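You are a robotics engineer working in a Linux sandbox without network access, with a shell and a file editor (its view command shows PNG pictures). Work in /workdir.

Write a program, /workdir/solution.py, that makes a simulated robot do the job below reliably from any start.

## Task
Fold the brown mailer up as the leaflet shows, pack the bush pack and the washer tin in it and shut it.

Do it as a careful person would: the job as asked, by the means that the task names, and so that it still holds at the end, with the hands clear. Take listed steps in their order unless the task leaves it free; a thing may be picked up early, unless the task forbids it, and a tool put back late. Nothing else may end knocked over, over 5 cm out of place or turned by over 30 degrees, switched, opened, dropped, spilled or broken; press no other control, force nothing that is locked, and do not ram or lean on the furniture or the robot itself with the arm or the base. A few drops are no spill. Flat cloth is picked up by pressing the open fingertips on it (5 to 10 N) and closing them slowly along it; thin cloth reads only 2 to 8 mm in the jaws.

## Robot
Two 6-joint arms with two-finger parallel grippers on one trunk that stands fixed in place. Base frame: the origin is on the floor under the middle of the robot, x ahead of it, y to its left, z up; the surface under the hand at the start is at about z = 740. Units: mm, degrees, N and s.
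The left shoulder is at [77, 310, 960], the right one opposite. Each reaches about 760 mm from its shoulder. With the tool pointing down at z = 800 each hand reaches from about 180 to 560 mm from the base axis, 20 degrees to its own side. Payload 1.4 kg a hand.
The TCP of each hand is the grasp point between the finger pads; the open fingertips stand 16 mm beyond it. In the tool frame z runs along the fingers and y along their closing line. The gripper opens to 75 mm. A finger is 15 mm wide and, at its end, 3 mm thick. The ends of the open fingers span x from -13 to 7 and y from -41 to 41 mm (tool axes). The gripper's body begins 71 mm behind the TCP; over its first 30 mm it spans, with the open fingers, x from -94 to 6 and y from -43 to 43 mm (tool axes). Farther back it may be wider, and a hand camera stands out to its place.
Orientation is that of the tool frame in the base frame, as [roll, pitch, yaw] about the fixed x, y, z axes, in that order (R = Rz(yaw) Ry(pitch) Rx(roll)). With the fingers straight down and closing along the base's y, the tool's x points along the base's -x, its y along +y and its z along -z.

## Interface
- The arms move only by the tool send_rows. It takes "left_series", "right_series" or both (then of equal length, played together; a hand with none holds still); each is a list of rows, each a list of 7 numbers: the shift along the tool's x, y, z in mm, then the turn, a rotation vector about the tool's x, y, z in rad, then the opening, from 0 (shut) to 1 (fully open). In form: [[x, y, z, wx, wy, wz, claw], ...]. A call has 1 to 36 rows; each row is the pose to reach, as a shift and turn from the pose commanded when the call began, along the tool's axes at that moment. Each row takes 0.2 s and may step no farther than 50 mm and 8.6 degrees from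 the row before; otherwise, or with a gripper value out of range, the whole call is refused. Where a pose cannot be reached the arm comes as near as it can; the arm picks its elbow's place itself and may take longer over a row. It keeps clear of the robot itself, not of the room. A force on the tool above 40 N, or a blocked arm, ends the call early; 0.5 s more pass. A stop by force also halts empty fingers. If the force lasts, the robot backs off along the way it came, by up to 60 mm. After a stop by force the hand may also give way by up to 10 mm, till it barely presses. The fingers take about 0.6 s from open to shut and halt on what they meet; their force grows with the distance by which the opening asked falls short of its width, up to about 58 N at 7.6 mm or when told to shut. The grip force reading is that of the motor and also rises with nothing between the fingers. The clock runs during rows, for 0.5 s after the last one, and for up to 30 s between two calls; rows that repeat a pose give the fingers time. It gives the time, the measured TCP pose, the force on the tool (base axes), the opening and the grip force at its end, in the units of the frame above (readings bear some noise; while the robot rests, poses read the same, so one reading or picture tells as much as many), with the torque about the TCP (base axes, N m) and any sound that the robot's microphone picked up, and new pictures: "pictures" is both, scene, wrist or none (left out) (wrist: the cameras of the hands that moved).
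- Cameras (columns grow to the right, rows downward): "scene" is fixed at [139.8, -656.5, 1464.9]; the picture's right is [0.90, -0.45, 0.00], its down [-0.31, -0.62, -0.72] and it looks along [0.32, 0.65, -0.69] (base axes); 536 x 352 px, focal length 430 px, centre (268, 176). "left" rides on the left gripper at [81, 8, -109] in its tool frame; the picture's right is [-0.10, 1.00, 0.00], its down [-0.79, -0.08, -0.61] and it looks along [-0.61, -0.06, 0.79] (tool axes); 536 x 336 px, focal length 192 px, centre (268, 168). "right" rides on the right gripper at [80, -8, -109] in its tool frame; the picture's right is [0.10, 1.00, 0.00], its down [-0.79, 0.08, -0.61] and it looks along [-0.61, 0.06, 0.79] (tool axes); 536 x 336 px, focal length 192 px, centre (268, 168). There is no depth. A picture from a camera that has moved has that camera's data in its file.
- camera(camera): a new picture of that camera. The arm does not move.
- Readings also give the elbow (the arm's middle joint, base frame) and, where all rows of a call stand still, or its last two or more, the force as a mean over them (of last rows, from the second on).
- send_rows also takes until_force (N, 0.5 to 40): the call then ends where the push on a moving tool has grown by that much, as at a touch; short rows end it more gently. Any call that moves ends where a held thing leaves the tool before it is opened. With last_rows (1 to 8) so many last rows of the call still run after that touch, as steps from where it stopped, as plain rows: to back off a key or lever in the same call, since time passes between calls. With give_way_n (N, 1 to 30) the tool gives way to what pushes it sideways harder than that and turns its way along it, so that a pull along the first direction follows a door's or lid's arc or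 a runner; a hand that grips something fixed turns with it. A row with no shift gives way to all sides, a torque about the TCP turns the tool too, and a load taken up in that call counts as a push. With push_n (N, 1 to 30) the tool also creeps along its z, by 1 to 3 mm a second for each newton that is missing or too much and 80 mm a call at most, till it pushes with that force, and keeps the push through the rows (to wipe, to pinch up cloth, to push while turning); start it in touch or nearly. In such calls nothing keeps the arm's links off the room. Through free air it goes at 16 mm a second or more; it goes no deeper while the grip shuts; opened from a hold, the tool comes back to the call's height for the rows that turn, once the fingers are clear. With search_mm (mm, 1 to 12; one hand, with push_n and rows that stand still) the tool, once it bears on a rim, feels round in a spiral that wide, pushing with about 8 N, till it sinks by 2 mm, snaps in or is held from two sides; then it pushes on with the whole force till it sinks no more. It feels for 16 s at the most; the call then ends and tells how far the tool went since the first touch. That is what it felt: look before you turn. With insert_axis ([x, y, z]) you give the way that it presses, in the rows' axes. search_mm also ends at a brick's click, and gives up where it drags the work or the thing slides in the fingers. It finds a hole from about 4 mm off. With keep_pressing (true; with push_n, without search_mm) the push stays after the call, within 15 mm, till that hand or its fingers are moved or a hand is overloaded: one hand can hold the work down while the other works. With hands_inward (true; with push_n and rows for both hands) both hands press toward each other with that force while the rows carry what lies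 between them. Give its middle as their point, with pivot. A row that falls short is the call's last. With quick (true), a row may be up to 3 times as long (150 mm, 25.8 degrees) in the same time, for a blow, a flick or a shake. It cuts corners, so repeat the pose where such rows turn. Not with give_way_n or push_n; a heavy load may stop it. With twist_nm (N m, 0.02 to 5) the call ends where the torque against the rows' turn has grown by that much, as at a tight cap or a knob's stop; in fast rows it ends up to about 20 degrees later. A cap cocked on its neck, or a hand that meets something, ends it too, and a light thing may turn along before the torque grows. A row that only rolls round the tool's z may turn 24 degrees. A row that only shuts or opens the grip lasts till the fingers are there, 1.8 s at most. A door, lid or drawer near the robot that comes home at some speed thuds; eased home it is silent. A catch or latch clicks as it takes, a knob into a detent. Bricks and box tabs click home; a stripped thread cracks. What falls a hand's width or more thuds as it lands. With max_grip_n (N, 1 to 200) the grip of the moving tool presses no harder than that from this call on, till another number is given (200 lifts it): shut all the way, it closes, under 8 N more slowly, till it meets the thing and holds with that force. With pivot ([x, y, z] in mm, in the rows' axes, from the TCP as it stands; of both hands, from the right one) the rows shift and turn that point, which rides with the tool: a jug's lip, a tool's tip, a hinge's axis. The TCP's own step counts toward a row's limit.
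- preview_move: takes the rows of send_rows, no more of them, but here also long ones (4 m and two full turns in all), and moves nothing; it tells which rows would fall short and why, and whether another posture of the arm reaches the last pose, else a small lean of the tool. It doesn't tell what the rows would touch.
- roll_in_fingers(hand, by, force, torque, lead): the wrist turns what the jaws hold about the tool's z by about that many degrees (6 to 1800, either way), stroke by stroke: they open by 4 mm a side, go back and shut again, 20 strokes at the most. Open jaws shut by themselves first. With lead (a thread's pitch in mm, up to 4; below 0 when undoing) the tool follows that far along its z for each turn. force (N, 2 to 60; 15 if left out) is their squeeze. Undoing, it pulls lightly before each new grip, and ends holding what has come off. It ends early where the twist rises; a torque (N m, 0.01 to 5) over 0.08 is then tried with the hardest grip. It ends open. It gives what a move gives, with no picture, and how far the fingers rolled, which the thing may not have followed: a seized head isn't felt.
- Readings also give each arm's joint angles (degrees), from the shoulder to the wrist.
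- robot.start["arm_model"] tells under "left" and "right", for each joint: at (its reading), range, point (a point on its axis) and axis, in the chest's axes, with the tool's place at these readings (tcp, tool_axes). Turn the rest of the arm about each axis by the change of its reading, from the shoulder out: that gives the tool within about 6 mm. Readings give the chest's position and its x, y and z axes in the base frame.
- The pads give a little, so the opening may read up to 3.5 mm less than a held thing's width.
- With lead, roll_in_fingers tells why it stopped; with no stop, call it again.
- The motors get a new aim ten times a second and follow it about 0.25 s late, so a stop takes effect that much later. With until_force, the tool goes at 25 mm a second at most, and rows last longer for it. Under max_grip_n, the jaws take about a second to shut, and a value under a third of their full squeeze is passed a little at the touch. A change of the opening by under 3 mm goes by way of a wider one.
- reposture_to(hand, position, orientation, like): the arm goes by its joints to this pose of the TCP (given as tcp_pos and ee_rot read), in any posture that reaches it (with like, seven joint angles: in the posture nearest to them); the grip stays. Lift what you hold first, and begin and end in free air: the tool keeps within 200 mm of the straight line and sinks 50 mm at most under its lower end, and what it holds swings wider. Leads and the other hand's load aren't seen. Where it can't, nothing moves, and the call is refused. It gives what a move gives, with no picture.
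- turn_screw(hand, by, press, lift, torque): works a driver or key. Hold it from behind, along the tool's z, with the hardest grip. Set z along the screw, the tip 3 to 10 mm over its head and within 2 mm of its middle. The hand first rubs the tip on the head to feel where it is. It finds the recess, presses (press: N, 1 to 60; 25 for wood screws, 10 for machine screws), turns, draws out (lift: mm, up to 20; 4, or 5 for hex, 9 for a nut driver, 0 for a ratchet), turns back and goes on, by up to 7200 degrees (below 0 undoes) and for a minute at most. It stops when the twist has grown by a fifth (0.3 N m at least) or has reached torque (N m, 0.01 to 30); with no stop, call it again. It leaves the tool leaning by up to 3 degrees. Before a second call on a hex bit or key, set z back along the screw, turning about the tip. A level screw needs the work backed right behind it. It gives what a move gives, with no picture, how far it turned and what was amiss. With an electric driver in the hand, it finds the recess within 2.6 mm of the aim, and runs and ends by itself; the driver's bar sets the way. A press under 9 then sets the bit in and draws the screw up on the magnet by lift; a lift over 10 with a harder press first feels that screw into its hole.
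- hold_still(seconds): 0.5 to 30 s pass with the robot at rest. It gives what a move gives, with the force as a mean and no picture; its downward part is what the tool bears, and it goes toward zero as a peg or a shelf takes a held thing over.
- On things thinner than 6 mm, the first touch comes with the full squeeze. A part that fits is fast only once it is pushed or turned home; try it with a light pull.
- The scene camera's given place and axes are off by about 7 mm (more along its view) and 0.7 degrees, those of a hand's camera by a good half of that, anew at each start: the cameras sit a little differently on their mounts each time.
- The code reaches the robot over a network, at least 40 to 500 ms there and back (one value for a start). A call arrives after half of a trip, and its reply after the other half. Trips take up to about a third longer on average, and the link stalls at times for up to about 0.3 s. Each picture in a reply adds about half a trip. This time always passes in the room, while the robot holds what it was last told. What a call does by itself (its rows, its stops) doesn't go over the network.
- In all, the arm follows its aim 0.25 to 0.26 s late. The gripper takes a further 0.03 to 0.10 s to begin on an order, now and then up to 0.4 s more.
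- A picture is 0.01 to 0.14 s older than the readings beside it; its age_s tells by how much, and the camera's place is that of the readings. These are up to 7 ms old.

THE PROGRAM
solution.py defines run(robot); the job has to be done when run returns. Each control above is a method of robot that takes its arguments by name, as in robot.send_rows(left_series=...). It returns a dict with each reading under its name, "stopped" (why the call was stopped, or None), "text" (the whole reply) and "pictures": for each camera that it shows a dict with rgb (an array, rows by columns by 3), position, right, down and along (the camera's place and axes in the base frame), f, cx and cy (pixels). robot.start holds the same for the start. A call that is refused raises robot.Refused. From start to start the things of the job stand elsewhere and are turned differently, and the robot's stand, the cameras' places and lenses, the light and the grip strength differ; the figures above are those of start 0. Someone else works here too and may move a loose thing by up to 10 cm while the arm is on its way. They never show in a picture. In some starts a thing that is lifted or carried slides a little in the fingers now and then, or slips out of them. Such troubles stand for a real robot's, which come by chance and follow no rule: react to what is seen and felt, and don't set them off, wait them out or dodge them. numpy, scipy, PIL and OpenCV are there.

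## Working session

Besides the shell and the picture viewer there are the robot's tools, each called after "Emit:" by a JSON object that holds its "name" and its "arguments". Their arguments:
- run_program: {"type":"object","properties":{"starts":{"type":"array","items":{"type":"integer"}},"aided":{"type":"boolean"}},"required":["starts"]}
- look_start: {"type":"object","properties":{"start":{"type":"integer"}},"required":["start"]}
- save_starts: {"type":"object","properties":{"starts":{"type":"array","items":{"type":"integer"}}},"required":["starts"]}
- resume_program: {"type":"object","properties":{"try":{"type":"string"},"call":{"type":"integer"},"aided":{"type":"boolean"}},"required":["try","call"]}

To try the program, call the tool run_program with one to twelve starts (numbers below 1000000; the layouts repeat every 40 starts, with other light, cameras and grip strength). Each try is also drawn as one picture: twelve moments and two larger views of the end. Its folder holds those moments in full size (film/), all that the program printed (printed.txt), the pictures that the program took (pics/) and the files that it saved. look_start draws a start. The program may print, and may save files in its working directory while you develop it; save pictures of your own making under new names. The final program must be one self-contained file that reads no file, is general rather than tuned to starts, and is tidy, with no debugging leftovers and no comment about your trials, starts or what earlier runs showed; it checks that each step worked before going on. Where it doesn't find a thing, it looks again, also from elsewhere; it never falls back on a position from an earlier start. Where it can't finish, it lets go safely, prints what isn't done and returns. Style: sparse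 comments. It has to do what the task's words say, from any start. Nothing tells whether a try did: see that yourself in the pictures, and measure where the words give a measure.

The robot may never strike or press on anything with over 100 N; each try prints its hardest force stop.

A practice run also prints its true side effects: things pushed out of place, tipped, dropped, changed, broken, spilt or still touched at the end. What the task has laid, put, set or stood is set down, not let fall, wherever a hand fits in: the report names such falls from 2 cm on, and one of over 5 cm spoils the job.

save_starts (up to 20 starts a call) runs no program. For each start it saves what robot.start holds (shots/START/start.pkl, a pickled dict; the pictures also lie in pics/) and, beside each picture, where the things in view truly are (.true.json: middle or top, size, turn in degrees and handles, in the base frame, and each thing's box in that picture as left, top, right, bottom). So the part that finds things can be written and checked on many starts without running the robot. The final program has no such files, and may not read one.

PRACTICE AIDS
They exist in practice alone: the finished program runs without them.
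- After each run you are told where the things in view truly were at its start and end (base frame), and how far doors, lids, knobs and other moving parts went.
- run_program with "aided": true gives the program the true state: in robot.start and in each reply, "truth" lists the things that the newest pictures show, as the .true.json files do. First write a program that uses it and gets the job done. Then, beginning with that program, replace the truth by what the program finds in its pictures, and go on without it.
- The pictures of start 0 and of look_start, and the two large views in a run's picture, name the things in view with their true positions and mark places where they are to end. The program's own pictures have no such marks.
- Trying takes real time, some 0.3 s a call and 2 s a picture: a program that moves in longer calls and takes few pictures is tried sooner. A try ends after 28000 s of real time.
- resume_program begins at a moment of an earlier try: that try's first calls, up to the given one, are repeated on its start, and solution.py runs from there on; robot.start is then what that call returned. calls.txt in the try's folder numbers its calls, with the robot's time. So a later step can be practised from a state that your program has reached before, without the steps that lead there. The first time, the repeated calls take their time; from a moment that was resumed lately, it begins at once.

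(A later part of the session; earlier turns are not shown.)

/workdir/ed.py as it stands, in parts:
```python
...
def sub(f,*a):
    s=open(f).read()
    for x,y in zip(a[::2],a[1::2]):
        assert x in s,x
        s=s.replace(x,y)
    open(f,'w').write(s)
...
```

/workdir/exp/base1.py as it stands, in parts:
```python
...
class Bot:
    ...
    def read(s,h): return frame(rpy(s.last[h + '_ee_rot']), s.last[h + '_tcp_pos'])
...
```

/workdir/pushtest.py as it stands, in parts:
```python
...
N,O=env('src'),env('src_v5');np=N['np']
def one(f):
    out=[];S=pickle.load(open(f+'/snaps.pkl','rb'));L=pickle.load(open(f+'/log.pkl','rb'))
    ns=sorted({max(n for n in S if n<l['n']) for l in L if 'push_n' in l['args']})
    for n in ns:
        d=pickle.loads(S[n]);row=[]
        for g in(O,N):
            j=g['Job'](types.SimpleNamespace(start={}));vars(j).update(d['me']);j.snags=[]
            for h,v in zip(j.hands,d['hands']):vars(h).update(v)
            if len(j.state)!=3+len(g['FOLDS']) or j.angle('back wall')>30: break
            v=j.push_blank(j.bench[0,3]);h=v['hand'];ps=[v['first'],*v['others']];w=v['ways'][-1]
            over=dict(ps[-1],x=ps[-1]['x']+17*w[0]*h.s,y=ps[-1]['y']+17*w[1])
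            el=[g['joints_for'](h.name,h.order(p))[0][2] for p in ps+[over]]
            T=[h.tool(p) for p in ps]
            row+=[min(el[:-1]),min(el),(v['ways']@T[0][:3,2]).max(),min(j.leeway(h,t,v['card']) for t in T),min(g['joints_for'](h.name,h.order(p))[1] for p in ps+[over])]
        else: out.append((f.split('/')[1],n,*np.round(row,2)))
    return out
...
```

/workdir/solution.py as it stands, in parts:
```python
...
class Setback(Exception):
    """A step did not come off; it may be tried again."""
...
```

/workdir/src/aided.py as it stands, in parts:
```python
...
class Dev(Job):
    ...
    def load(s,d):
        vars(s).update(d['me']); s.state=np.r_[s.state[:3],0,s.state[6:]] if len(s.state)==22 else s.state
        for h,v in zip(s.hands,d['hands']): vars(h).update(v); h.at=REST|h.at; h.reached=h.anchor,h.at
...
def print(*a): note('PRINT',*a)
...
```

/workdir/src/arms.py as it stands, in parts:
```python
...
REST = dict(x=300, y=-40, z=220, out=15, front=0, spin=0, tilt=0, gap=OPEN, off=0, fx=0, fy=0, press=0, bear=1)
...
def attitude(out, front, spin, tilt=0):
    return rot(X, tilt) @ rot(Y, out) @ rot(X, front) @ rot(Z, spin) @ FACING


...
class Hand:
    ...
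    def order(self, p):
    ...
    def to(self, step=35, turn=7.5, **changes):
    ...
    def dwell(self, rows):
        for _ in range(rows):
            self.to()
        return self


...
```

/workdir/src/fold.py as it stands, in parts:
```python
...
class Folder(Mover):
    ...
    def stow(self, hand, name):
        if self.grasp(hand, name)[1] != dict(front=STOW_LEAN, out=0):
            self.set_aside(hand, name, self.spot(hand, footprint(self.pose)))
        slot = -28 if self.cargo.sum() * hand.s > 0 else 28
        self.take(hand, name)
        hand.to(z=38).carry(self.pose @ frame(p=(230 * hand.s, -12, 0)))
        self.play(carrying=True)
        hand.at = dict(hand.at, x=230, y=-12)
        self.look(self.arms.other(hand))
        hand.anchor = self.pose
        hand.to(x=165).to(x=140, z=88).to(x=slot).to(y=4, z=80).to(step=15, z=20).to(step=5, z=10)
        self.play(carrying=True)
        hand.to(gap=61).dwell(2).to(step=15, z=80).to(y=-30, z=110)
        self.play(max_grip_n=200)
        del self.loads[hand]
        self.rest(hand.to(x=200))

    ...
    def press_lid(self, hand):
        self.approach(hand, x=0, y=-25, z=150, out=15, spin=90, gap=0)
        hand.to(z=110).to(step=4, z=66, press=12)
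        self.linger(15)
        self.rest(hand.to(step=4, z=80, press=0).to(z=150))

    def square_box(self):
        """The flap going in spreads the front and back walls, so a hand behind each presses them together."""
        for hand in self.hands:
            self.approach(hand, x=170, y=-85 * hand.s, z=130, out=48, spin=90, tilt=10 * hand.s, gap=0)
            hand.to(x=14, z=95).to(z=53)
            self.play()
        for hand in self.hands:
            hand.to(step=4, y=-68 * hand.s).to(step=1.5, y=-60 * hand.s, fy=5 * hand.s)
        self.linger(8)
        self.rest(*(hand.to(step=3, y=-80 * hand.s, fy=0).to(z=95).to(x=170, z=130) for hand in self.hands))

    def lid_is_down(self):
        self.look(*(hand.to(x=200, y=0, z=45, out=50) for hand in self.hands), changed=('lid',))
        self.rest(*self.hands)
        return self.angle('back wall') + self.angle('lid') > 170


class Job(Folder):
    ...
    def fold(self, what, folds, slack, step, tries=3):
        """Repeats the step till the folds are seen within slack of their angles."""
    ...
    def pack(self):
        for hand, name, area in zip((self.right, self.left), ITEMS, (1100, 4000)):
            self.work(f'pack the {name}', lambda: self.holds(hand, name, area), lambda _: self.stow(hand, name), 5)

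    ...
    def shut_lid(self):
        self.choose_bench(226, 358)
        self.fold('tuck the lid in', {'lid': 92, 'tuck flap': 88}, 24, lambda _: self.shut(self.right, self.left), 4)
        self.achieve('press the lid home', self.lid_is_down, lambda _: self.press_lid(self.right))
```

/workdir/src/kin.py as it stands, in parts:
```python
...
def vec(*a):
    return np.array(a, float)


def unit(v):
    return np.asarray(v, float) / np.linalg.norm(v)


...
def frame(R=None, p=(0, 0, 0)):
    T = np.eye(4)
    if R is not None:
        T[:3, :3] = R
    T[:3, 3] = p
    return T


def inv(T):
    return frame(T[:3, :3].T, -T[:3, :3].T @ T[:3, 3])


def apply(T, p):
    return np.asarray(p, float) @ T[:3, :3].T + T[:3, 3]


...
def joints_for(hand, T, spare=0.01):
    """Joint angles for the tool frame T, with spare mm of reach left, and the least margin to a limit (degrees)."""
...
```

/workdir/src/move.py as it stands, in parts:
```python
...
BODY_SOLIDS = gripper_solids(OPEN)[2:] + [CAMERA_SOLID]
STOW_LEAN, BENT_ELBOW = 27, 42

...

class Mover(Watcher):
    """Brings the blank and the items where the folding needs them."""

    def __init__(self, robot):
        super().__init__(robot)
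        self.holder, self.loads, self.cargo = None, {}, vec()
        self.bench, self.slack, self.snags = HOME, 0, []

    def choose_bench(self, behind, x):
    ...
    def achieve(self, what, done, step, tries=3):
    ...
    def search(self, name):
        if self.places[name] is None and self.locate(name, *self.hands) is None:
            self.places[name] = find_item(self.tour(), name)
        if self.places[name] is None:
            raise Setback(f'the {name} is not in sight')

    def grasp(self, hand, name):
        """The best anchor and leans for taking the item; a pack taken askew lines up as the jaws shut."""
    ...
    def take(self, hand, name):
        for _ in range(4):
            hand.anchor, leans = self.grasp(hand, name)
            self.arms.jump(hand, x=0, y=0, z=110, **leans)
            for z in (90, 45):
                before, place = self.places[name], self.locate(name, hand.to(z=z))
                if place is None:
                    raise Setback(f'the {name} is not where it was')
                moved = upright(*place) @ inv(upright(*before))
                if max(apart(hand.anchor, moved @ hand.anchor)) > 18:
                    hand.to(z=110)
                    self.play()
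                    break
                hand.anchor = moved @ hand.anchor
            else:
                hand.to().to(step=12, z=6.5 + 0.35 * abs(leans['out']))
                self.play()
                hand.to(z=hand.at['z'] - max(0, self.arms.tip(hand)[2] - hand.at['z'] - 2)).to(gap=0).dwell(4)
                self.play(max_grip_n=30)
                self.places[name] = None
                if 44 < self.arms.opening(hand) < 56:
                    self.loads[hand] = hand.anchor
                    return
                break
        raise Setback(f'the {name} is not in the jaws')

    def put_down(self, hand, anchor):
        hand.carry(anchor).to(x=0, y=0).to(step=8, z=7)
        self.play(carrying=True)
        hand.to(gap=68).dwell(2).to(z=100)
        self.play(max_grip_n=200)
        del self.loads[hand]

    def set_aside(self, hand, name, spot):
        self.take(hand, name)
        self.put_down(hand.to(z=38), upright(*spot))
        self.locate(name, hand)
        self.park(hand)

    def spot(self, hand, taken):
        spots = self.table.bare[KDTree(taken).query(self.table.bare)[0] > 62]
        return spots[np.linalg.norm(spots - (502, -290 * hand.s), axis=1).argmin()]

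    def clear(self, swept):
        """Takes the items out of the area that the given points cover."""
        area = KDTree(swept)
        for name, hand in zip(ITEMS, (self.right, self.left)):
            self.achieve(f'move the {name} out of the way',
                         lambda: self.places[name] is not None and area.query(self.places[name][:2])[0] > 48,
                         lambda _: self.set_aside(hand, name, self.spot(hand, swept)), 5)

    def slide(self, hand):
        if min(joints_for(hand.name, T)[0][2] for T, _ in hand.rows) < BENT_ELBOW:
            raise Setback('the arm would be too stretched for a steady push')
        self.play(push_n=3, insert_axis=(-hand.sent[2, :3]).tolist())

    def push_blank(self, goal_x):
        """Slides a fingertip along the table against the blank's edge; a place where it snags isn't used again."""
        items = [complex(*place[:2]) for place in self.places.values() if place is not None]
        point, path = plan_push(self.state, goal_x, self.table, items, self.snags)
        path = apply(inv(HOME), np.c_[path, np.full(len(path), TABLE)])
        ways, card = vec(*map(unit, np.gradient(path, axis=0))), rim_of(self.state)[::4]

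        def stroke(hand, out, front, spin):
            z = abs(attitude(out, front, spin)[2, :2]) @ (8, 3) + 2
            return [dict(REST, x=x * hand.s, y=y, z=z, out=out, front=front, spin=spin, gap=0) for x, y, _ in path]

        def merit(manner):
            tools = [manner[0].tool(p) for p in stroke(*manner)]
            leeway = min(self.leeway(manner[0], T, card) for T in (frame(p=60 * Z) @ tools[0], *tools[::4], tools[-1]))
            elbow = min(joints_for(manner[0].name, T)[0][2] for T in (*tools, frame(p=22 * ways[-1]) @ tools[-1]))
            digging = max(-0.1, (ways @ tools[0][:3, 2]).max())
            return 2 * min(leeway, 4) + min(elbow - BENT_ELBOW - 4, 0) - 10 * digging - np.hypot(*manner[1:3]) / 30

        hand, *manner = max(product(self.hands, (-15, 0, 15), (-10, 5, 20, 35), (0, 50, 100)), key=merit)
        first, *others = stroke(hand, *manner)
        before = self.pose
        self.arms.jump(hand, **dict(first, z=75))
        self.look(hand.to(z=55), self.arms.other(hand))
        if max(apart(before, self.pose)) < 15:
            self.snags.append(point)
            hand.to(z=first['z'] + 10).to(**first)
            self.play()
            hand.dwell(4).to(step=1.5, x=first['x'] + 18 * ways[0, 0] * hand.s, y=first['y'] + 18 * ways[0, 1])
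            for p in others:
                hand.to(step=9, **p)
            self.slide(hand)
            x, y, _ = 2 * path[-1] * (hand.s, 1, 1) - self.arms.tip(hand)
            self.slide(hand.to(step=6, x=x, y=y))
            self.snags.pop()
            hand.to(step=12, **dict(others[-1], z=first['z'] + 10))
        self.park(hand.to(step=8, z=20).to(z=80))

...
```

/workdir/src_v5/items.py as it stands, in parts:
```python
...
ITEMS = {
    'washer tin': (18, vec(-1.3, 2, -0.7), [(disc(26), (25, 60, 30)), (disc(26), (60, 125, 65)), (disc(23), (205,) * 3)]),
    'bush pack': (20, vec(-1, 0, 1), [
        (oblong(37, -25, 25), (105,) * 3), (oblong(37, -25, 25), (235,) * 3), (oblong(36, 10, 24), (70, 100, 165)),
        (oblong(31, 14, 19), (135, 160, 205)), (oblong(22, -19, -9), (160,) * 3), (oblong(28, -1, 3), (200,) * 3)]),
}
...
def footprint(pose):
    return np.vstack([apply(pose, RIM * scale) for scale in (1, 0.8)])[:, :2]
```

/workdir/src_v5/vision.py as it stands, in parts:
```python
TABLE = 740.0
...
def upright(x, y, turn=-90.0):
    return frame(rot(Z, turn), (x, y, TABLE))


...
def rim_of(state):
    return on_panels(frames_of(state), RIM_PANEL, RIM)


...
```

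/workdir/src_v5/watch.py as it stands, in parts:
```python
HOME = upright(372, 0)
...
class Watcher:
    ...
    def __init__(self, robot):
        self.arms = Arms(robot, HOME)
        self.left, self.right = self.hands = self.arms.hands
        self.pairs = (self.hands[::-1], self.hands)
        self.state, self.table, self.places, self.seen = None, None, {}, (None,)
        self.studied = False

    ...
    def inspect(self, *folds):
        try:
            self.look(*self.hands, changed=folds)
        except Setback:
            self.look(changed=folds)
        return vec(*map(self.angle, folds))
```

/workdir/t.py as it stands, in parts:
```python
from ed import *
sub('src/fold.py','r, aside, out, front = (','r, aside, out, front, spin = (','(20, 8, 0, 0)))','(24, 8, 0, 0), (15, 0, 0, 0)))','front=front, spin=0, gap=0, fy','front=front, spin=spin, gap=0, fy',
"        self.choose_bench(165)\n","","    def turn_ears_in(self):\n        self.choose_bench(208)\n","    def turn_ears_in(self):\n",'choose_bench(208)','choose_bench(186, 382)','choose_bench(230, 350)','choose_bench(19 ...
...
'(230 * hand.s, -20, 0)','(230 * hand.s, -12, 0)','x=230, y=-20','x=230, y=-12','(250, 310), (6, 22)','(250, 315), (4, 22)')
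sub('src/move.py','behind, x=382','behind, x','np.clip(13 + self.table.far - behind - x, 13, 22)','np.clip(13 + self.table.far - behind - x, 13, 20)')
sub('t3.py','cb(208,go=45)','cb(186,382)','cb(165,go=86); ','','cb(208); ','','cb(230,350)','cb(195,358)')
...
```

```bash
cd /workdir && python3 - <<'E'
from ed import *
sub('src/move.py','''            elbow = min(joints_for(manner[0].name, T)[0][2] for T in (*tools, frame(p=22 * ways[-1]) @ tools[-1]))
''','''            orders = [manner[0].order(p) for p in stroke(*manner)]
            bend = least_bend(manner[0], (*orders, frame(p=20 * ways[-1]) @ orders[-1]))
''','min(elbow - BENT_ELBOW - 4, 0)','min(bend - BENT_ELBOW - 4, 0)',
'''min(joints_for(hand.name, T)[0][2] for T, _ in hand.rows) < BENT_ELBOW''','''least_bend(hand, [T for T, _ in hand.rows]) < BENT_ELBOW''',
'''class Mover(Watcher):''','''def least_bend(hand, tools):
    return min(joints_for(hand.name, T)[0][2] for T in tools)


class Mover(Watcher):''','STOW_LEAN, BENT_ELBOW = 27, 42','STOW_LEAN, BENT_ELBOW = 27, 40')
E
sed -i "s/^def one(f):/np.set_printoptions(suppress=True,linewidth=200)\ndef one(f):/" pushtest.py; OMP_NUM_THREADS=1 OPENBLAS_NUM_THREADS=1 python3 pushtest.py
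cat > grasptest.py <<'E'
import glob,pickle,types,re
g={};exec(''.join(open(f'src/{m}.py').read() for m in 'kin card arms vision items push watch move fold'.split()),g);globals().update(g)
from collections import Counter
from multiprocessing import Pool
def one(f):
    t=open(f).read();m=re.search(r'== pack\(\) @ (\d+)',t);o=[]
    if not m or 'get_ready' not in t: return o
    d=pickle.loads(pickle.load(open(f[:-7]+'snaps.pkl','rb'))[int(m.group(1))])
    j=Job(types.SimpleNamespace(start={}));vars(j).update(d['me'])
    for h,v in zip(j.hands,d['hands']):vars(h).update(v)
    for h,name in zip((j.right,j.left),ITEMS):
        o.append(('as is',name,*j.grasp(h,name)[1].values()))
        s=j.spot(h,footprint(j.pose)); p=upright(*s); turn=np.degrees(np.arctan2(p[1,0],p[0,0]))+90
        for e in(-6,6):
            j.places[name]=vec(*(s+e/2),turn+e); o.append(('spot',name,*j.grasp(h,name)[1].values()))
    return o
for k,v in sorted(Counter(sum(Pool().map(one,sorted(glob.glob('runs/06[6-9]_start*/out.txt')+glob.glob('runs/078*/out.txt'))),[])).items()):print(k,v)
E
OMP_NUM_THREADS=1 OPENBLAS_NUM_THREADS=1 python3 grasptest.py; sed -i 's/^print(.slack of order.*/res0=res/' chk.py; python3 - <<'E'
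import sys
sys.argv=['','068','078']
exec(open('chk.py').read().split('res0=res')[0])
P={(r[1],r[2]+k) for r in res if r[4] for k in(0,1)}
for r in sorted([r for r in res if (r[1],r[2]) not in P])[:8]: print(*r)
E
```

```text
131
old: elbow, with overshoot, digging, leeway, margin | new
[[ 34.21  14.77  -0.34   3.25  -4.61  43.69  31.2   -0.34   3.25   3.6 ]
 [ 41.46  25.02  -0.3    4.66   0.51  46.16  37.56  -0.3    4.96   6.78]
 [ 50.42  47.06  -0.25   6.    11.3   53.97  49.56  -0.25   6.    12.66]
 [ 63.37  61.41  -0.17   6.    18.47  66.52  63.1   -0.17   6.    19.07]
 [ 98.5   94.99  -0.11   6.    34.72  98.5   94.99  -0.11   6.    34.72]
 [125.01 124.24  -0.02   6.    43.36 125.01 124.24  -0.02   6.    43.36]
 [135.09 132.35   0.34   6.    47.8  135.09 132.35   0.42   6.    47.8 ]]
066_start69 77 44.32 26.33 -0.26 6.0 1.17 44.32 31.2 -0.26 6.0 3.6
066_start63 76 45.67 29.06 -0.24 6.0 2.53 45.67 31.39 -0.24 6.0 3.7
068_start164 77 46.44 34.39 -0.27 6.0 5.19 46.44 34.39 -0.27 6.0 5.19
078_start246 103 48.89 35.02 -0.11 6.0 5.51 49.44 35.48 -0.11 6.0 5.74
068_start164 90 50.55 36.35 -0.26 6.0 6.17 50.55 36.35 -0.26 6.0 6.17
066_start144 90 50.28 36.68 -0.25 6.0 6.34 50.28 36.68 -0.25 6.0 6.34
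068_start168 49 36.17 28.21 -0.33 4.43 2.1 44.06 37.41 -0.33 6.0 6.7
066_start71 130 49.49 37.71 -0.28 6.0 6.85 49.49 37.71 -0.28 6.0 6.85
068_start176 62 50.3 38.91 -0.27 6.0 7.46 67.9 61.04 -0.03 6.0 18.52
066_start63 49 42.61 42.61 -0.17 6.0 9.31 63.1 63.1 -0.03 6.0 19.55
066_start79 49 34.21 34.21 0.34 3.31 5.1 56.42 56.42 0.42 6.0 16.21
066_start144 49 42.14 22.18 -0.21 6.0 -0.91 79.38 73.33 -0.15 4.99 24.66
066_start106 36 61.41 61.41 -0.16 6.0 18.7 61.41 61.41 -0.16 6.0 18.7
066_start106 49 52.98 52.98 -0.05 6.0 14.49 52.98 52.98 -0.05 6.0 14.49
066_start106 64 84.54 78.85 -0.07 6.0 27.43 84.54 78.85 -0.07 6.0 27.43
066_start106 77 104.43 100.29 -0.15 6.0 38.15 104.43 100.29 -0.15 6.0 38.15
066_start86 49 135.09 131.5 -0.08 3.25 18.89 135.09 131.5 -0.08 3.25 18.89
078_start246 50 130.0 126.39 -0.08 4.35 25.9 130.0 126.39 -0.08 4.35 25.9
078_start256 114 114.52 114.52 -0.18 4.36 36.55 114.52 114.52 -0.18 4.36 36.55
068_start170 77 53.15 40.59 -0.25 4.54 8.3 53.15 40.59 -0.25 4.54 8.3
('as is', 'bush pack', 12, -7) 1
('as is', 'bush pack', 12, 0) 1
('as is', 'bush pack', 27, -14) 1
('as is', 'bush pack', 27, 0) 23
('as is', 'washer tin', 27, 0) 23
('as is', 'washer tin', 27, 7) 1
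('as is', 'washer tin', 27, 14) 1
('as is', 'washer tin', 42, 0) 1
('spot', 'bush pack', 27, 0) 52
('spot', 'washer tin', 27, 0) 52
9.5 078s246 505 r  286.8 [-1.0, -1.0, -1.0] 0.6 0.5
12.0 068s168 51 r  11.9 [0.0, 1.0, 2.0] 0.3 36.2
12.3 068s167 356 r  15.6 [-0.0, -0.0, 3.0] 0.4 36.9
13.7 068s163 51 r  12.6 [-0.0, 0.0, 2.0] 0.4 25.5
15.0 068s168 55 r  18.1 [-1.0, 0.0, 1.0] 0.4 39.4
15.5 068s167 353 r  14.7 [0.0, 0.0, 3.0] 0.5 39.9
17.0 068s163 55 r  19.0 [0.0, 1.0, 3.0] 0.3 29.4
17.9 068s167 359 r  22.8 [7.0, 0.0, 9.0] 2.2 42.1
```

```bash
cd /workdir && cat > pushout.py <<'E'
import glob,pickle,re,sys
g={};exec(''.join(open(f'src/{m}.py').read() for m in 'kin card arms'.split()),g);globals().update(g)
R=[]
for f in sorted(sum((glob.glob(f'runs/{r}_start*/out.txt') for r in sys.argv[1:]),[])):
    if 'get_ready' not in open(f).read(): continue
    L=pickle.load(open(f[:-7]+'log.pkl','rb'));looks=[i for i,l in enumerate(L) if 'look' in l]
    for a,b in zip(looks,looks[1:]):
        P=[i for i in range(a,b) if 'push_n' in L[i]['args']]
        A,B=L[a]['look']['after'],L[b]['look']['after']
        if not P or A[3:].max()>30: continue
        h='left' if 'left_series' in L[P[0]]['args'] else 'right'
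        p0,p1=vec(*L[P[0]-1][h+'_tcp_pos']),vec(*L[P[-1]][h+'_tcp_pos']);d=(p1-p0)*(1,1,0);w=unit(d)
        z=Rotation.from_euler('xyz',L[P[0]-1][h+'_ee_rot'],degrees=True).as_matrix()[:,2]
        slip=np.linalg.norm((apply(inv(upright(*B[:3])),p1)-apply(inv(upright(*A[:3])),p0+22*w))[:2])
        R.append((z@w,abs(z@np.cross(Z,w)),np.linalg.norm(d)-22,slip,max(np.linalg.norm(L[i][h+'_wrist_force']) for i in P),any(L[i]['stopped'] for i in P)))
R=np.array(R);np.set_printoptions(precision=2,suppress=True)
for c,edges in((0,(-1,-.3,-.15,-.05,.05,.15,.3,1)),(1,(0,.1,.2,.3,1))):
  for lo,hi in zip(edges,edges[1:]):
    r=R[(R[:,c]>=lo)&(R[:,c]<hi)]
    if len(r):print(c,lo,hi,'n',len(r),'len %.0f'%r[:,2].mean(),'slip med %.0f'%np.median(r[:,3]),'lost',(r[:,3]>np.maximum(20,.5*r[:,2])).sum(),'F med %.0f max %.0f'%(np.median(r[:,4]),r[:,4].max()),'stops',r[:,5].sum())
E
python3 pushout.py 06[4-9] 07[2-8]
```

```text
Traceback (most recent call last):
  File "/workdir/pushout.py", line 14, in <module>
    slip=np.linalg.norm((apply(inv(upright(*B[:3])),p1)-apply(inv(upright(*A[:3])),p0+22*w))[:2])
                                   ^^^^^^^
NameError: name 'upright' is not defined. Did you mean: 'copyright'?
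```

```bash
cd /workdir && sed -i "s/'kin card arms'/'kin card arms vision'/" pushout.py && python3 pushout.py 06[4-9] 07[2-8]
```

```text
0 -1 -0.3 n 6 len 102 slip med 12 lost 0 F med 9 max 11 stops 0.0
0 -0.3 -0.15 n 20 len 119 slip med 12 lost 0 F med 9 max 19 stops 1.0
0 -0.15 -0.05 n 23 len 78 slip med 4 lost 0 F med 10 max 12 stops 0.0
0 -0.05 0.05 n 40 len 99 slip med 6 lost 0 F med 9 max 34 stops 0.0
0 0.05 0.15 n 23 len 99 slip med 10 lost 0 F med 10 max 16 stops 0.0
0 0.15 0.3 n 18 len 97 slip med 7 lost 0 F med 10 max 14 stops 0.0
0 0.3 1 n 1 len 44 slip med 29 lost 1 F med 8 max 8 stops 0.0
1 0 0.1 n 17 len 91 slip med 5 lost 0 F med 9 max 13 stops 0.0
1 0.1 0.2 n 47 len 93 slip med 8 lost 1 F med 9 max 34 stops 1.0
1 0.2 0.3 n 45 len 95 slip med 8 lost 0 F med 10 max 16 stops 0.0
1 0.3 1 n 22 len 118 slip med 8 lost 0 F med 10 max 13 stops 0.0
```

```bash
cd /workdir && python3 - <<'E'
from ed import *
s=open('src/move.py').read()
a=s.index("        path = apply(inv(HOME), np.c_[path");b=s.index("        hand, *manner = max(")
s=s[:a]+'''        path = np.c_[path, np.full(len(path), TABLE)]
        ways, card = vec(*map(unit, np.gradient(path, axis=0))), rim_of(self.state)[::4]
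        path = apply(inv(HOME), path)

        def stroke(hand, out, front, spin):
            z = abs(attitude(out, front, spin)[2, :2]) @ (8, 3) + 2
            return [dict(REST, x=x * hand.s, y=y, z=z, out=out, front=front, spin=spin, gap=0) for x, y, _ in path]

        def merit(manner):
            hand, waypoints = manner[0], stroke(*manner)
            tools, orders = list(map(hand.tool, waypoints)), list(map(hand.order, waypoints))
            leeway = min(self.leeway(hand, T, card) for T in (frame(p=60 * Z) @ tools[0], *tools[::4], tools[-1]))
            bend = least_bend(hand, (*orders, frame(p=20 * ways[-1]) @ orders[-1])) - BENT_ELBOW
            digging = max(0.12, (ways @ tools[0][:3, 2]).max())
            return 2 * min(leeway, 4) + min(bend, 4) - 10 * digging - np.hypot(*manner[1:3]) / 30

'''+s[b:]
open('src/move.py','w').write(s)
sub('src/move.py','''            hand.dwell(4).to(step=1.5, x=first['x'] + 18 * ways[0, 0] * hand.s, y=first['y'] + 18 * ways[0, 1])
''','''            x, y, _ = path[0] + 18 * unit(path[1] - path[0])
            hand.dwell(4).to(step=1.5, x=x * hand.s, y=y)
''','''        self.take(hand, name)
        self.put_down(hand.to(z=38), upright(*spot))
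''','''        self.put_down(hand.to(z=38), upright(*spot))
''','lambda _: self.set_aside(hand, name, self.spot(hand, swept))','lambda _: self.set_aside(self.take(hand, name), name, self.spot(hand, swept))',
'''                    self.loads[hand] = hand.anchor
                    return
''','''                    self.loads[hand] = hand.anchor
                    return hand
''')
sub('src/fold.py','''        if self.grasp(hand, name)[1] != dict(front=STOW_LEAN, out=0):
            self.set_aside(hand, name, self.spot(hand, footprint(self.pose)))
        slot = -28 if self.cargo.sum() * hand.s > 0 else 28
        self.take(hand, name)
''','''        """Only one lean of the hand clears the lid; an item that had to be taken otherwise goes to a freer spot first."""
        self.take(hand, name)
        if (hand.at['front'], hand.at['out']) != (STOW_LEAN, 0):
            return self.set_aside(hand, name, self.spot(hand, footprint(self.pose)))
        slot = -28 if self.cargo.sum() * hand.s > 0 else 28
''','lambda _: self.stow(hand, name), 5)','lambda _: self.stow(hand, name), 7)')
sub('pushtest.py',"w=v['ways'][-1]","w=g['HOME'][:3,:3].T@v['ways'][-1] if g is N else v['ways'][-1];W=v['ways'] if g is N else v['ways']@g['HOME'][:3,:3].T","(v['ways']@T[0]","(W@T[0]")
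E
OMP_NUM_THREADS=1 OPENBLAS_NUM_THREADS=1 python3 pushtest.py
```

```text
131
old: elbow, with overshoot, digging, leeway, margin | new
[[ 34.21  14.77  -0.4    3.25  -4.61  44.84  44.54  -0.32   4.    10.27]
 [ 41.46  25.02  -0.28   4.66   0.51  46.39  45.95  -0.16   4.89  10.98]
 [ 50.42  47.06  -0.1    6.    11.3   57.2   52.56  -0.07   6.    14.28]
 [ 63.37  61.41   0.01   6.    18.47  77.05  72.81   0.01   6.    21.73]
 [ 98.5   94.99   0.12   6.    34.72 104.6  102.48   0.07   6.    35.08]
 [125.01 124.24   0.23   6.    43.36 127.04 125.59   0.14   6.    44.92]
 [135.09 132.35   0.34   6.    47.8  133.77 132.35   0.23   6.    47.8 ]]
066_start79 49 34.21 34.21 0.01 3.31 5.1 46.22 44.54 0.01 6.0 10.27
068_start173 49 57.91 57.91 -0.21 5.73 16.95 44.84 44.84 -0.09 6.0 10.42
066_start49 76 49.57 49.57 -0.4 6.0 12.79 44.88 44.88 -0.2 6.0 10.44
066_start144 36 46.41 46.41 -0.34 5.85 11.2 45.35 45.35 -0.32 6.0 10.68
066_start86 63 43.69 43.69 -0.23 6.0 9.85 45.63 45.63 -0.13 6.0 10.81
066_start71 103 47.6 47.6 -0.13 6.0 11.8 45.7 45.7 -0.22 6.0 10.85
068_start160 49 45.88 42.31 0.01 6.0 9.16 49.82 45.75 0.01 6.0 10.87
068_start163 49 46.15 46.15 -0.05 6.0 11.08 46.15 46.15 -0.05 6.0 11.08
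068_start171 49 52.18 52.18 -0.37 6.0 14.09 47.69 47.69 0.06 6.0 11.84
068_start160 62 96.97 91.66 -0.3 5.51 33.83 108.15 103.7 -0.06 5.51 38.05
066_start144 77 44.85 43.67 -0.13 6.0 9.83 51.09 51.09 0.1 6.0 13.54
068_start165 62 63.0 53.62 -0.14 6.0 14.81 88.63 82.45 0.07 6.0 29.22
066_start49 76 49.57 49.57 -0.4 6.0 12.79 44.88 44.88 -0.2 6.0 10.44
078_start246 103 48.89 35.02 -0.12 6.0 5.51 79.65 72.81 0.07 6.0 24.41
072_start231 171 59.61 49.59 -0.1 6.0 12.79 73.64 66.5 0.07 6.0 21.25
075_start231 127 56.16 44.63 -0.1 6.0 10.31 71.0 63.21 0.07 6.0 19.6
066_start71 89 113.49 110.46 0.07 6.0 43.23 129.99 126.45 -0.01 4.0 25.32
068_start160 36 92.98 92.6 0.12 6.0 34.3 103.09 100.61 -0.04 4.27 38.3
078_start246 50 130.0 126.39 -0.01 4.35 25.9 130.0 126.39 -0.01 4.35 25.9
078_start256 114 114.52 114.52 0.2 4.36 36.55 114.67 114.67 -0.04 4.36 44.68
```

```bash
cd /workdir && python3 - <<'E'
from ed import *
sub('src/move.py','STOW_LEAN, BENT_ELBOW = 27, 40','STOW_LEAN, PUSH_MARGIN = 27, 8',
'''def least_bend(hand, tools):
    return min(joints_for(hand.name, T)[0][2] for T in tools)''','''def least_margin(hand, tools):
    return min(joints_for(hand.name, T)[1] for T in tools)''',
'''        if least_bend(hand, [T for T, _ in hand.rows]) < BENT_ELBOW:
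            raise Setback('the arm would be too stretched for a steady push')''',
'''        if least_margin(hand, [T for T, _ in hand.rows]) < PUSH_MARGIN:
            raise Setback('the arm would be too near its limits for a steady push')''',
'''bend = least_bend(hand, (*orders, frame(p=20 * ways[-1]) @ orders[-1])) - BENT_ELBOW''','''spare = least_margin(hand, (*orders, frame(p=20 * ways[-1]) @ orders[-1])) - PUSH_MARGIN''',
'min(bend, 4)','2 * min(spare, 3)')
sub('src/watch.py','self.studied = False','self.studied, self.squared = False, False')
sub('src/fold.py','''.to(x=170, z=130) for hand in self.hands))
''','''.to(x=170, z=130) for hand in self.hands))
        self.squared = True
''','''lambda _: self.press_lid(self.right))
''','''lambda _: self.press_lid(self.right))
        self.achieve('square the box', lambda: self.squared and self.inspect('back wall')[0] > 85 and self.lid_is_down(),
                     lambda _: self.square_box())
''')
E
OMP_NUM_THREADS=1 OPENBLAS_NUM_THREADS=1 python3 pushtest.py | sed -n 3,9p; python3 final.py; diff solution_v5.py solution.py | grep -c '^[<>]'; awk 'length>130' solution.py | wc -l
```

```text
[[ 34.21  14.77  -0.4    3.25  -4.61  46.15  46.15  -0.32   4.    11.08]
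 [ 41.46  25.02  -0.28   4.66   0.51  48.47  47.62  -0.16   4.89  11.81]
 [ 50.42  47.06  -0.1    6.    11.3   59.94  54.16  -0.07   6.    15.08]
 [ 63.37  61.41   0.01   6.    18.47  77.05  72.81   0.01   6.    23.22]
 [ 98.5   94.99   0.12   6.    34.72 104.6  102.48   0.07   6.    35.08]
 [125.01 124.24   0.23   6.    43.36 127.04 125.59   0.14   6.    44.92]
 [135.09 132.35   0.34   6.    47.8  133.77 132.35   0.23   6.    47.8 ]]
64
0
```

Emit:
{"name": "run_program", "arguments": {"starts": [330,356,336,359,343,344,351,349,323,329,333,326]}}

```text
start 330: the program ran to its end; ended at 1107 s after 593 calls; force stops 0; side effects: none; picture: runs/079_start330/film.png
truly, at the start (base frame, mm): brown mailer middle [490.0, -133.0, 741.0], turned 135.0 degrees; bush pack middle [318.0, 158.0, 750.0], turned 127.0 degrees; brown mailer inside top [487.0, -135.0, 743.0], turned 135.0 degrees; washer tin middle [517.0, -446.0, 749.0], turned -19.0 degrees; brown mailer right inner wall middle [353.0, 3.0, 741.0], turned to 0.0 degrees (shut 90.0, open 0.0); brown mailer right wall top middle [378.0, -22.0, 741.0], turned to 0.0 degrees (shut 90.0, open 0.0); brown mailer right outer wall middle [404.0, -47.0, 741.0], turned to -0.0 degrees (shut 90.0, open 0.0); brown mailer right back ear middle [352.0, -117.0, 741.0], turned to 0.0 degrees (shut 90.0, open 0.0); brown mailer right front ear middle [472.0, 4.0, 741.0], turned to -0.0 degrees (shut 90.0, open 0.0); brown mailer right lid wing middle [297.0, -183.0, 741.0], turned to 0.0 degrees (shut 90.0, open 0.0); brown mailer back wall middle [429.0, -194.0, 741.0], turned to -0.0 degrees (shut 90.0, open 0.0); brown mailer tuck flap middle [312.0, -312.0, 741.0], turned to -0.0 degrees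 (shut 90.0, open 0.0); brown mailer front wall middle [550.0, -71.0, 741.0], turned to 0.0 degrees (shut 90.0, open 0.0); brown mailer lid middle [369.0, -254.0, 741.0], turned to -0.0 degrees (shut 90.0, open 0.0); brown mailer left lid wing middle [441.0, -325.0, 741.0], turned to 0.0 degrees (shut 90.0, open 0.0); brown mailer left back ear middle [507.0, -270.0, 741.0], turned to 0.0 degrees (shut 90.0, open 0.0)
truly, at the end (base frame, mm): sealing sleeve middle [373.0, 410.0, 749.0], turned -90.0 degrees; test nipple middle [442.0, 430.0, 766.0], turned -90.0 degrees; sealing sleeve middle [369.0, 470.0, 749.0], turned -90.0 degrees; brown mailer right wall top middle [359.0, -76.0, 807.0], turned to 79.7 degrees (shut 90.0, open 0.0); brown mailer left wall top middle [361.0, 94.0, 807.0], turned to 79.9 degrees (shut 90.0, open 0.0); test nipple middle [490.0, 430.0, 766.0], turned -90.0 degrees; blanking slide middle [441.0, 515.0, 799.0], turned -90.0 degrees; brown mailer right outer wall middle [359.0, -79.0, 774.0], turned to 89.7 degrees (shut 90.0, open 0.0); brown mailer left outer wall middle [361.0, 98.0, 774.0], turned to 89.7 degrees (shut 90.0, open 0.0); brown mailer right inner wall middle [359.0, -72.0, 776.0], turned to 99.6 degrees (shut 90.0, open 0.0); nipple holder middle [490.0, 430.0, 750.0], turned -90.0 degrees; brown mailer left inner wall middle [361.0, 91.0, 776.0], turned to 99.3 degrees (shut 90.0, open 0.0); blanking slide middle [489.0, 515.0, 799.0], turned -90.0 degrees; sealing sleeve middle [373.0, 530.0, 749.0], turned -90.0 degrees; test nipple middle [538.0, 430.0, 766.0], turned -90.0 degrees; blanking slide middle [537.0, 515.0, 799.0], turned -90.0 degrees
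truly, parts that move: brown mailer right inner wall turns from 90 (shut) to 0 (open) degrees: 0 at the start, -0.1 to 116.8 on the way, 99.6 at the end; brown mailer right wall top turns from 90 (shut) to 0 (open) degrees: 0 at the start, 0 to 99.1 on the way, 79.7 at the end; brown mailer right outer wall turns from 90 (shut) to 0 (open) degrees: -0 at the start, -0 to 90.4 on the way, 89.7 at the end; brown mailer right back ear turns from 90 (shut) to 0 (open) degrees: 0 at the start, -31.4 to 153.2 on the way, 89.5 at the end; brown mailer right front ear turns from 90 (shut) to 0 (open) degrees: -0 at the start, -20.8 to 161.7 on the way, 89.5 at the end; brown mailer right lid wing turns from 90 (shut) to 0 (open) degrees: 0 at the start, 0 to 160.8 on the way, 94.5 at the end; brown mailer back wall turns from 90 (shut) to 0 (open) degrees: -0 at the start, -0 to 149.1 on the way, 91.1 at the end; brown mailer tuck flap turns from 90 (shut) to 0 (open) degrees: -0 at the start, -0 to 118.6 on the way, 88.2 at the end
The mailer is folded, packed and shut.

start 356: the program ran to its end; ended at 1153 s after 622 calls; force stops 0; side effects: none; picture: runs/079_start356/film.png
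truly, at the start (base frame, mm): brown mailer middle [358.0, -69.0, 741.0], turned -33.0 degrees; bush pack middle [425.0, 271.0, 750.0], turned -76.0 degrees; brown mailer inside top [360.0, -66.0, 743.0], turned -33.0 degrees; washer tin middle [309.0, -300.0, 749.0], turned 120.0 degrees; brown mailer right front ear middle [403.0, -200.0, 741.0], turned to -0.0 degrees (shut 90.0, open 0.0); brown mailer front wall middle [311.0, -142.0, 741.0], turned to 0.0 degrees (shut 90.0, open 0.0); brown mailer left back ear middle [313.0, 61.0, 741.0], turned to 0.0 degrees (shut 90.0, open 0.0); brown mailer right outer wall middle [460.0, -135.0, 741.0], turned to -0.0 degrees (shut 90.0, open 0.0); brown mailer left wall top middle [226.0, 16.0, 741.0], turned to -0.0 degrees (shut 90.0, open 0.0); brown mailer left inner wall middle [196.0, 35.0, 741.0], turned to 0.0 degrees (shut 90.0, open 0.0); brown mailer left outer wall middle [256.0, -4.0, 741.0], turned to -0.0 degrees (shut 90.0, open 0.0); brown mailer right wall top middle [490.0, -154.0, 741.0], turned to 0.0 degrees (shut 90.0, open 0.0); brown mailer left lid wing middle [366.0, 130.0, 741.0], turned to 0.0 degrees (shut 90.0, open 0.0); brown mailer left front ear middle [221.0, -82.0, 741.0], turned to -0.0 degrees (shut 90.0, open 0.0); brown mailer right inner wall middle [520.0, -173.0, 741.0], turned to 0.0 degrees (shut 90.0, open 0.0); brown mailer back wall middle [405.0, 4.0, 741.0], turned to -0.0 degrees (shut 90.0, open 0.0)
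truly, at the end (base frame, mm): sealing sleeve middle [323.0, 410.0, 749.0], turned -90.0 degrees; test nipple middle [392.0, 430.0, 766.0], turned -90.0 degrees; test nipple middle [440.0, 430.0, 766.0], turned -90.0 degrees; brown mailer left wall top middle [358.0, 86.0, 807.0], turned to 80.6 degrees (shut 90.0, open 0.0); brown mailer right wall top middle [358.0, -84.0, 807.0], turned to 82.3 degrees (shut 90.0, open 0.0); sealing sleeve middle [319.0, 470.0, 749.0], turned -90.0 degrees; blanking slide middle [391.0, 515.0, 799.0], turned -90.0 degrees; nipple holder middle [440.0, 430.0, 750.0], turned -90.0 degrees; test nipple middle [488.0, 430.0, 766.0], turned -90.0 degrees; blanking slide middle [439.0, 515.0, 799.0], turned -90.0 degrees; brown mailer left outer wall middle [358.0, 90.0, 774.0], turned to 89.6 degrees (shut 90.0, open 0.0); brown mailer right outer wall middle [358.0, -87.0, 774.0], turned to 89.6 degrees (shut 90.0, open 0.0); brown mailer left inner wall middle [358.0, 83.0, 776.0], turned to 98.7 degrees (shut 90.0, open 0.0); brown mailer right inner wall middle [358.0, -80.0, 775.0], turned to 97.0 degrees (shut 90.0, open 0.0); blanking slide middle [487.0, 515.0, 799.0], turned -90.0 degrees; sealing sleeve middle [323.0, 530.0, 749.0], turned -90.0 degrees
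truly, parts that move: brown mailer right front ear turns from 90 (shut) to 0 (open) degrees: -0 at the start, -20.5 to 157.1 on the way, 89.5 at the end; brown mailer front wall turns from 90 (shut) to 0 (open) degrees: 0 at the start, 0 to 145.5 on the way, 90 at the end; brown mailer left back ear turns from 90 (shut) to 0 (open) degrees: 0 at the start, -29.5 to 156 on the way, 89.5 at the end; brown mailer right outer wall turns from 90 (shut) to 0 (open) degrees: -0 at the start, -0 to 90.4 on the way, 89.6 at the end; brown mailer left wall top turns from 90 (shut) to 0 (open) degrees: -0 at the start, -0.6 to 93.3 on the way, 80.6 at the end; brown mailer left inner wall turns from 90 (shut) to 0 (open) degrees: 0 at the start, 0 to 120.4 on the way, 98.7 at the end; brown mailer left outer wall turns from 90 (shut) to 0 (open) degrees: -0 at the start, -0.3 to 90.4 on the way, 89.6 at the end; brown mailer right wall top turns from 90 (shut) to 0 (open) degrees: 0 at the start, -0.1 to 99 on the way, 82.3 at the end
While trying to move the washer tin out of the way: stopped in row 7 (right hand): the held thing left the tool; the commanded pose is now the measured one
The mailer is folded, packed and shut.

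start 336: the program ran to its end; ended at 1147 s after 541 calls; force stops 0; side effects: none; picture: runs/079_start336/film.png
truly, at the start (base frame, mm): brown mailer middle [350.0, -84.0, 741.0], turned -17.0 degrees; bush pack middle [433.0, 222.0, 750.0], turned -28.0 degrees; brown mailer inside top [352.0, -80.0, 743.0], turned -17.0 degrees; washer tin middle [454.0, -382.0, 749.0], turned -115.0 degrees; brown mailer left back ear middle [271.0, 29.0, 741.0], turned to 0.0 degrees (shut 90.0, open 0.0); brown mailer left lid wing middle [304.0, 109.0, 741.0], turned to 0.0 degrees (shut 90.0, open 0.0); brown mailer left outer wall middle [235.0, -49.0, 741.0], turned to -0.0 degrees (shut 90.0, open 0.0); brown mailer left wall top middle [200.0, -38.0, 741.0], turned to -0.0 degrees (shut 90.0, open 0.0); brown mailer back wall middle [376.0, -1.0, 741.0], turned to -0.0 degrees (shut 90.0, open 0.0); brown mailer left inner wall middle [167.0, -28.0, 741.0], turned to -0.0 degrees (shut 90.0, open 0.0); brown mailer lid middle [401.0, 80.0, 741.0], turned to -0.0 degrees (shut 90.0, open 0.0); brown mailer left front ear middle [221.0, -134.0, 741.0], turned to -0.0 degrees (shut 90.0, open 0.0); brown mailer tuck flap middle [425.0, 157.0, 741.0], turned to -0.0 degrees (shut 90.0, open 0.0); brown mailer front wall middle [325.0, -166.0, 741.0], turned to 0.0 degrees (shut 90.0, open 0.0); brown mailer right back ear middle [479.0, -35.0, 741.0], turned to 0.0 degrees (shut 90.0, open 0.0); brown mailer right lid wing middle [497.0, 50.0, 741.0], turned to 0.0 degrees (shut 90.0, open 0.0)
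truly, at the end (base frame, mm): sealing sleeve middle [323.0, 410.0, 749.0], turned -90.0 degrees; test nipple middle [392.0, 430.0, 766.0], turned -90.0 degrees; test nipple middle [440.0, 430.0, 766.0], turned -90.0 degrees; brown mailer right wall top middle [380.0, -81.0, 807.0], turned to 79.7 degrees (shut 90.0, open 0.0); sealing sleeve middle [319.0, 470.0, 749.0], turned -90.0 degrees; blanking slide middle [391.0, 515.0, 799.0], turned -90.0 degrees; nipple holder middle [440.0, 430.0, 750.0], turned -90.0 degrees; brown mailer left wall top middle [357.0, 88.0, 807.0], turned to 79.8 degrees (shut 90.0, open 0.0); test nipple middle [488.0, 430.0, 766.0], turned -90.0 degrees; blanking slide middle [439.0, 515.0, 799.0], turned -90.0 degrees; brown mailer right outer wall middle [381.0, -84.0, 774.0], turned to 89.7 degrees (shut 90.0, open 0.0); brown mailer right inner wall middle [380.0, -77.0, 776.0], turned to 99.5 degrees (shut 90.0, open 0.0); brown mailer left outer wall middle [357.0, 91.0, 774.0], turned to 89.7 degrees (shut 90.0, open 0.0); brown mailer left inner wall middle [358.0, 84.0, 776.0], turned to 99.5 degrees (shut 90.0, open 0.0); blanking slide middle [487.0, 515.0, 799.0], turned -90.0 degrees; sealing sleeve middle [323.0, 530.0, 749.0], turned -90.0 degrees
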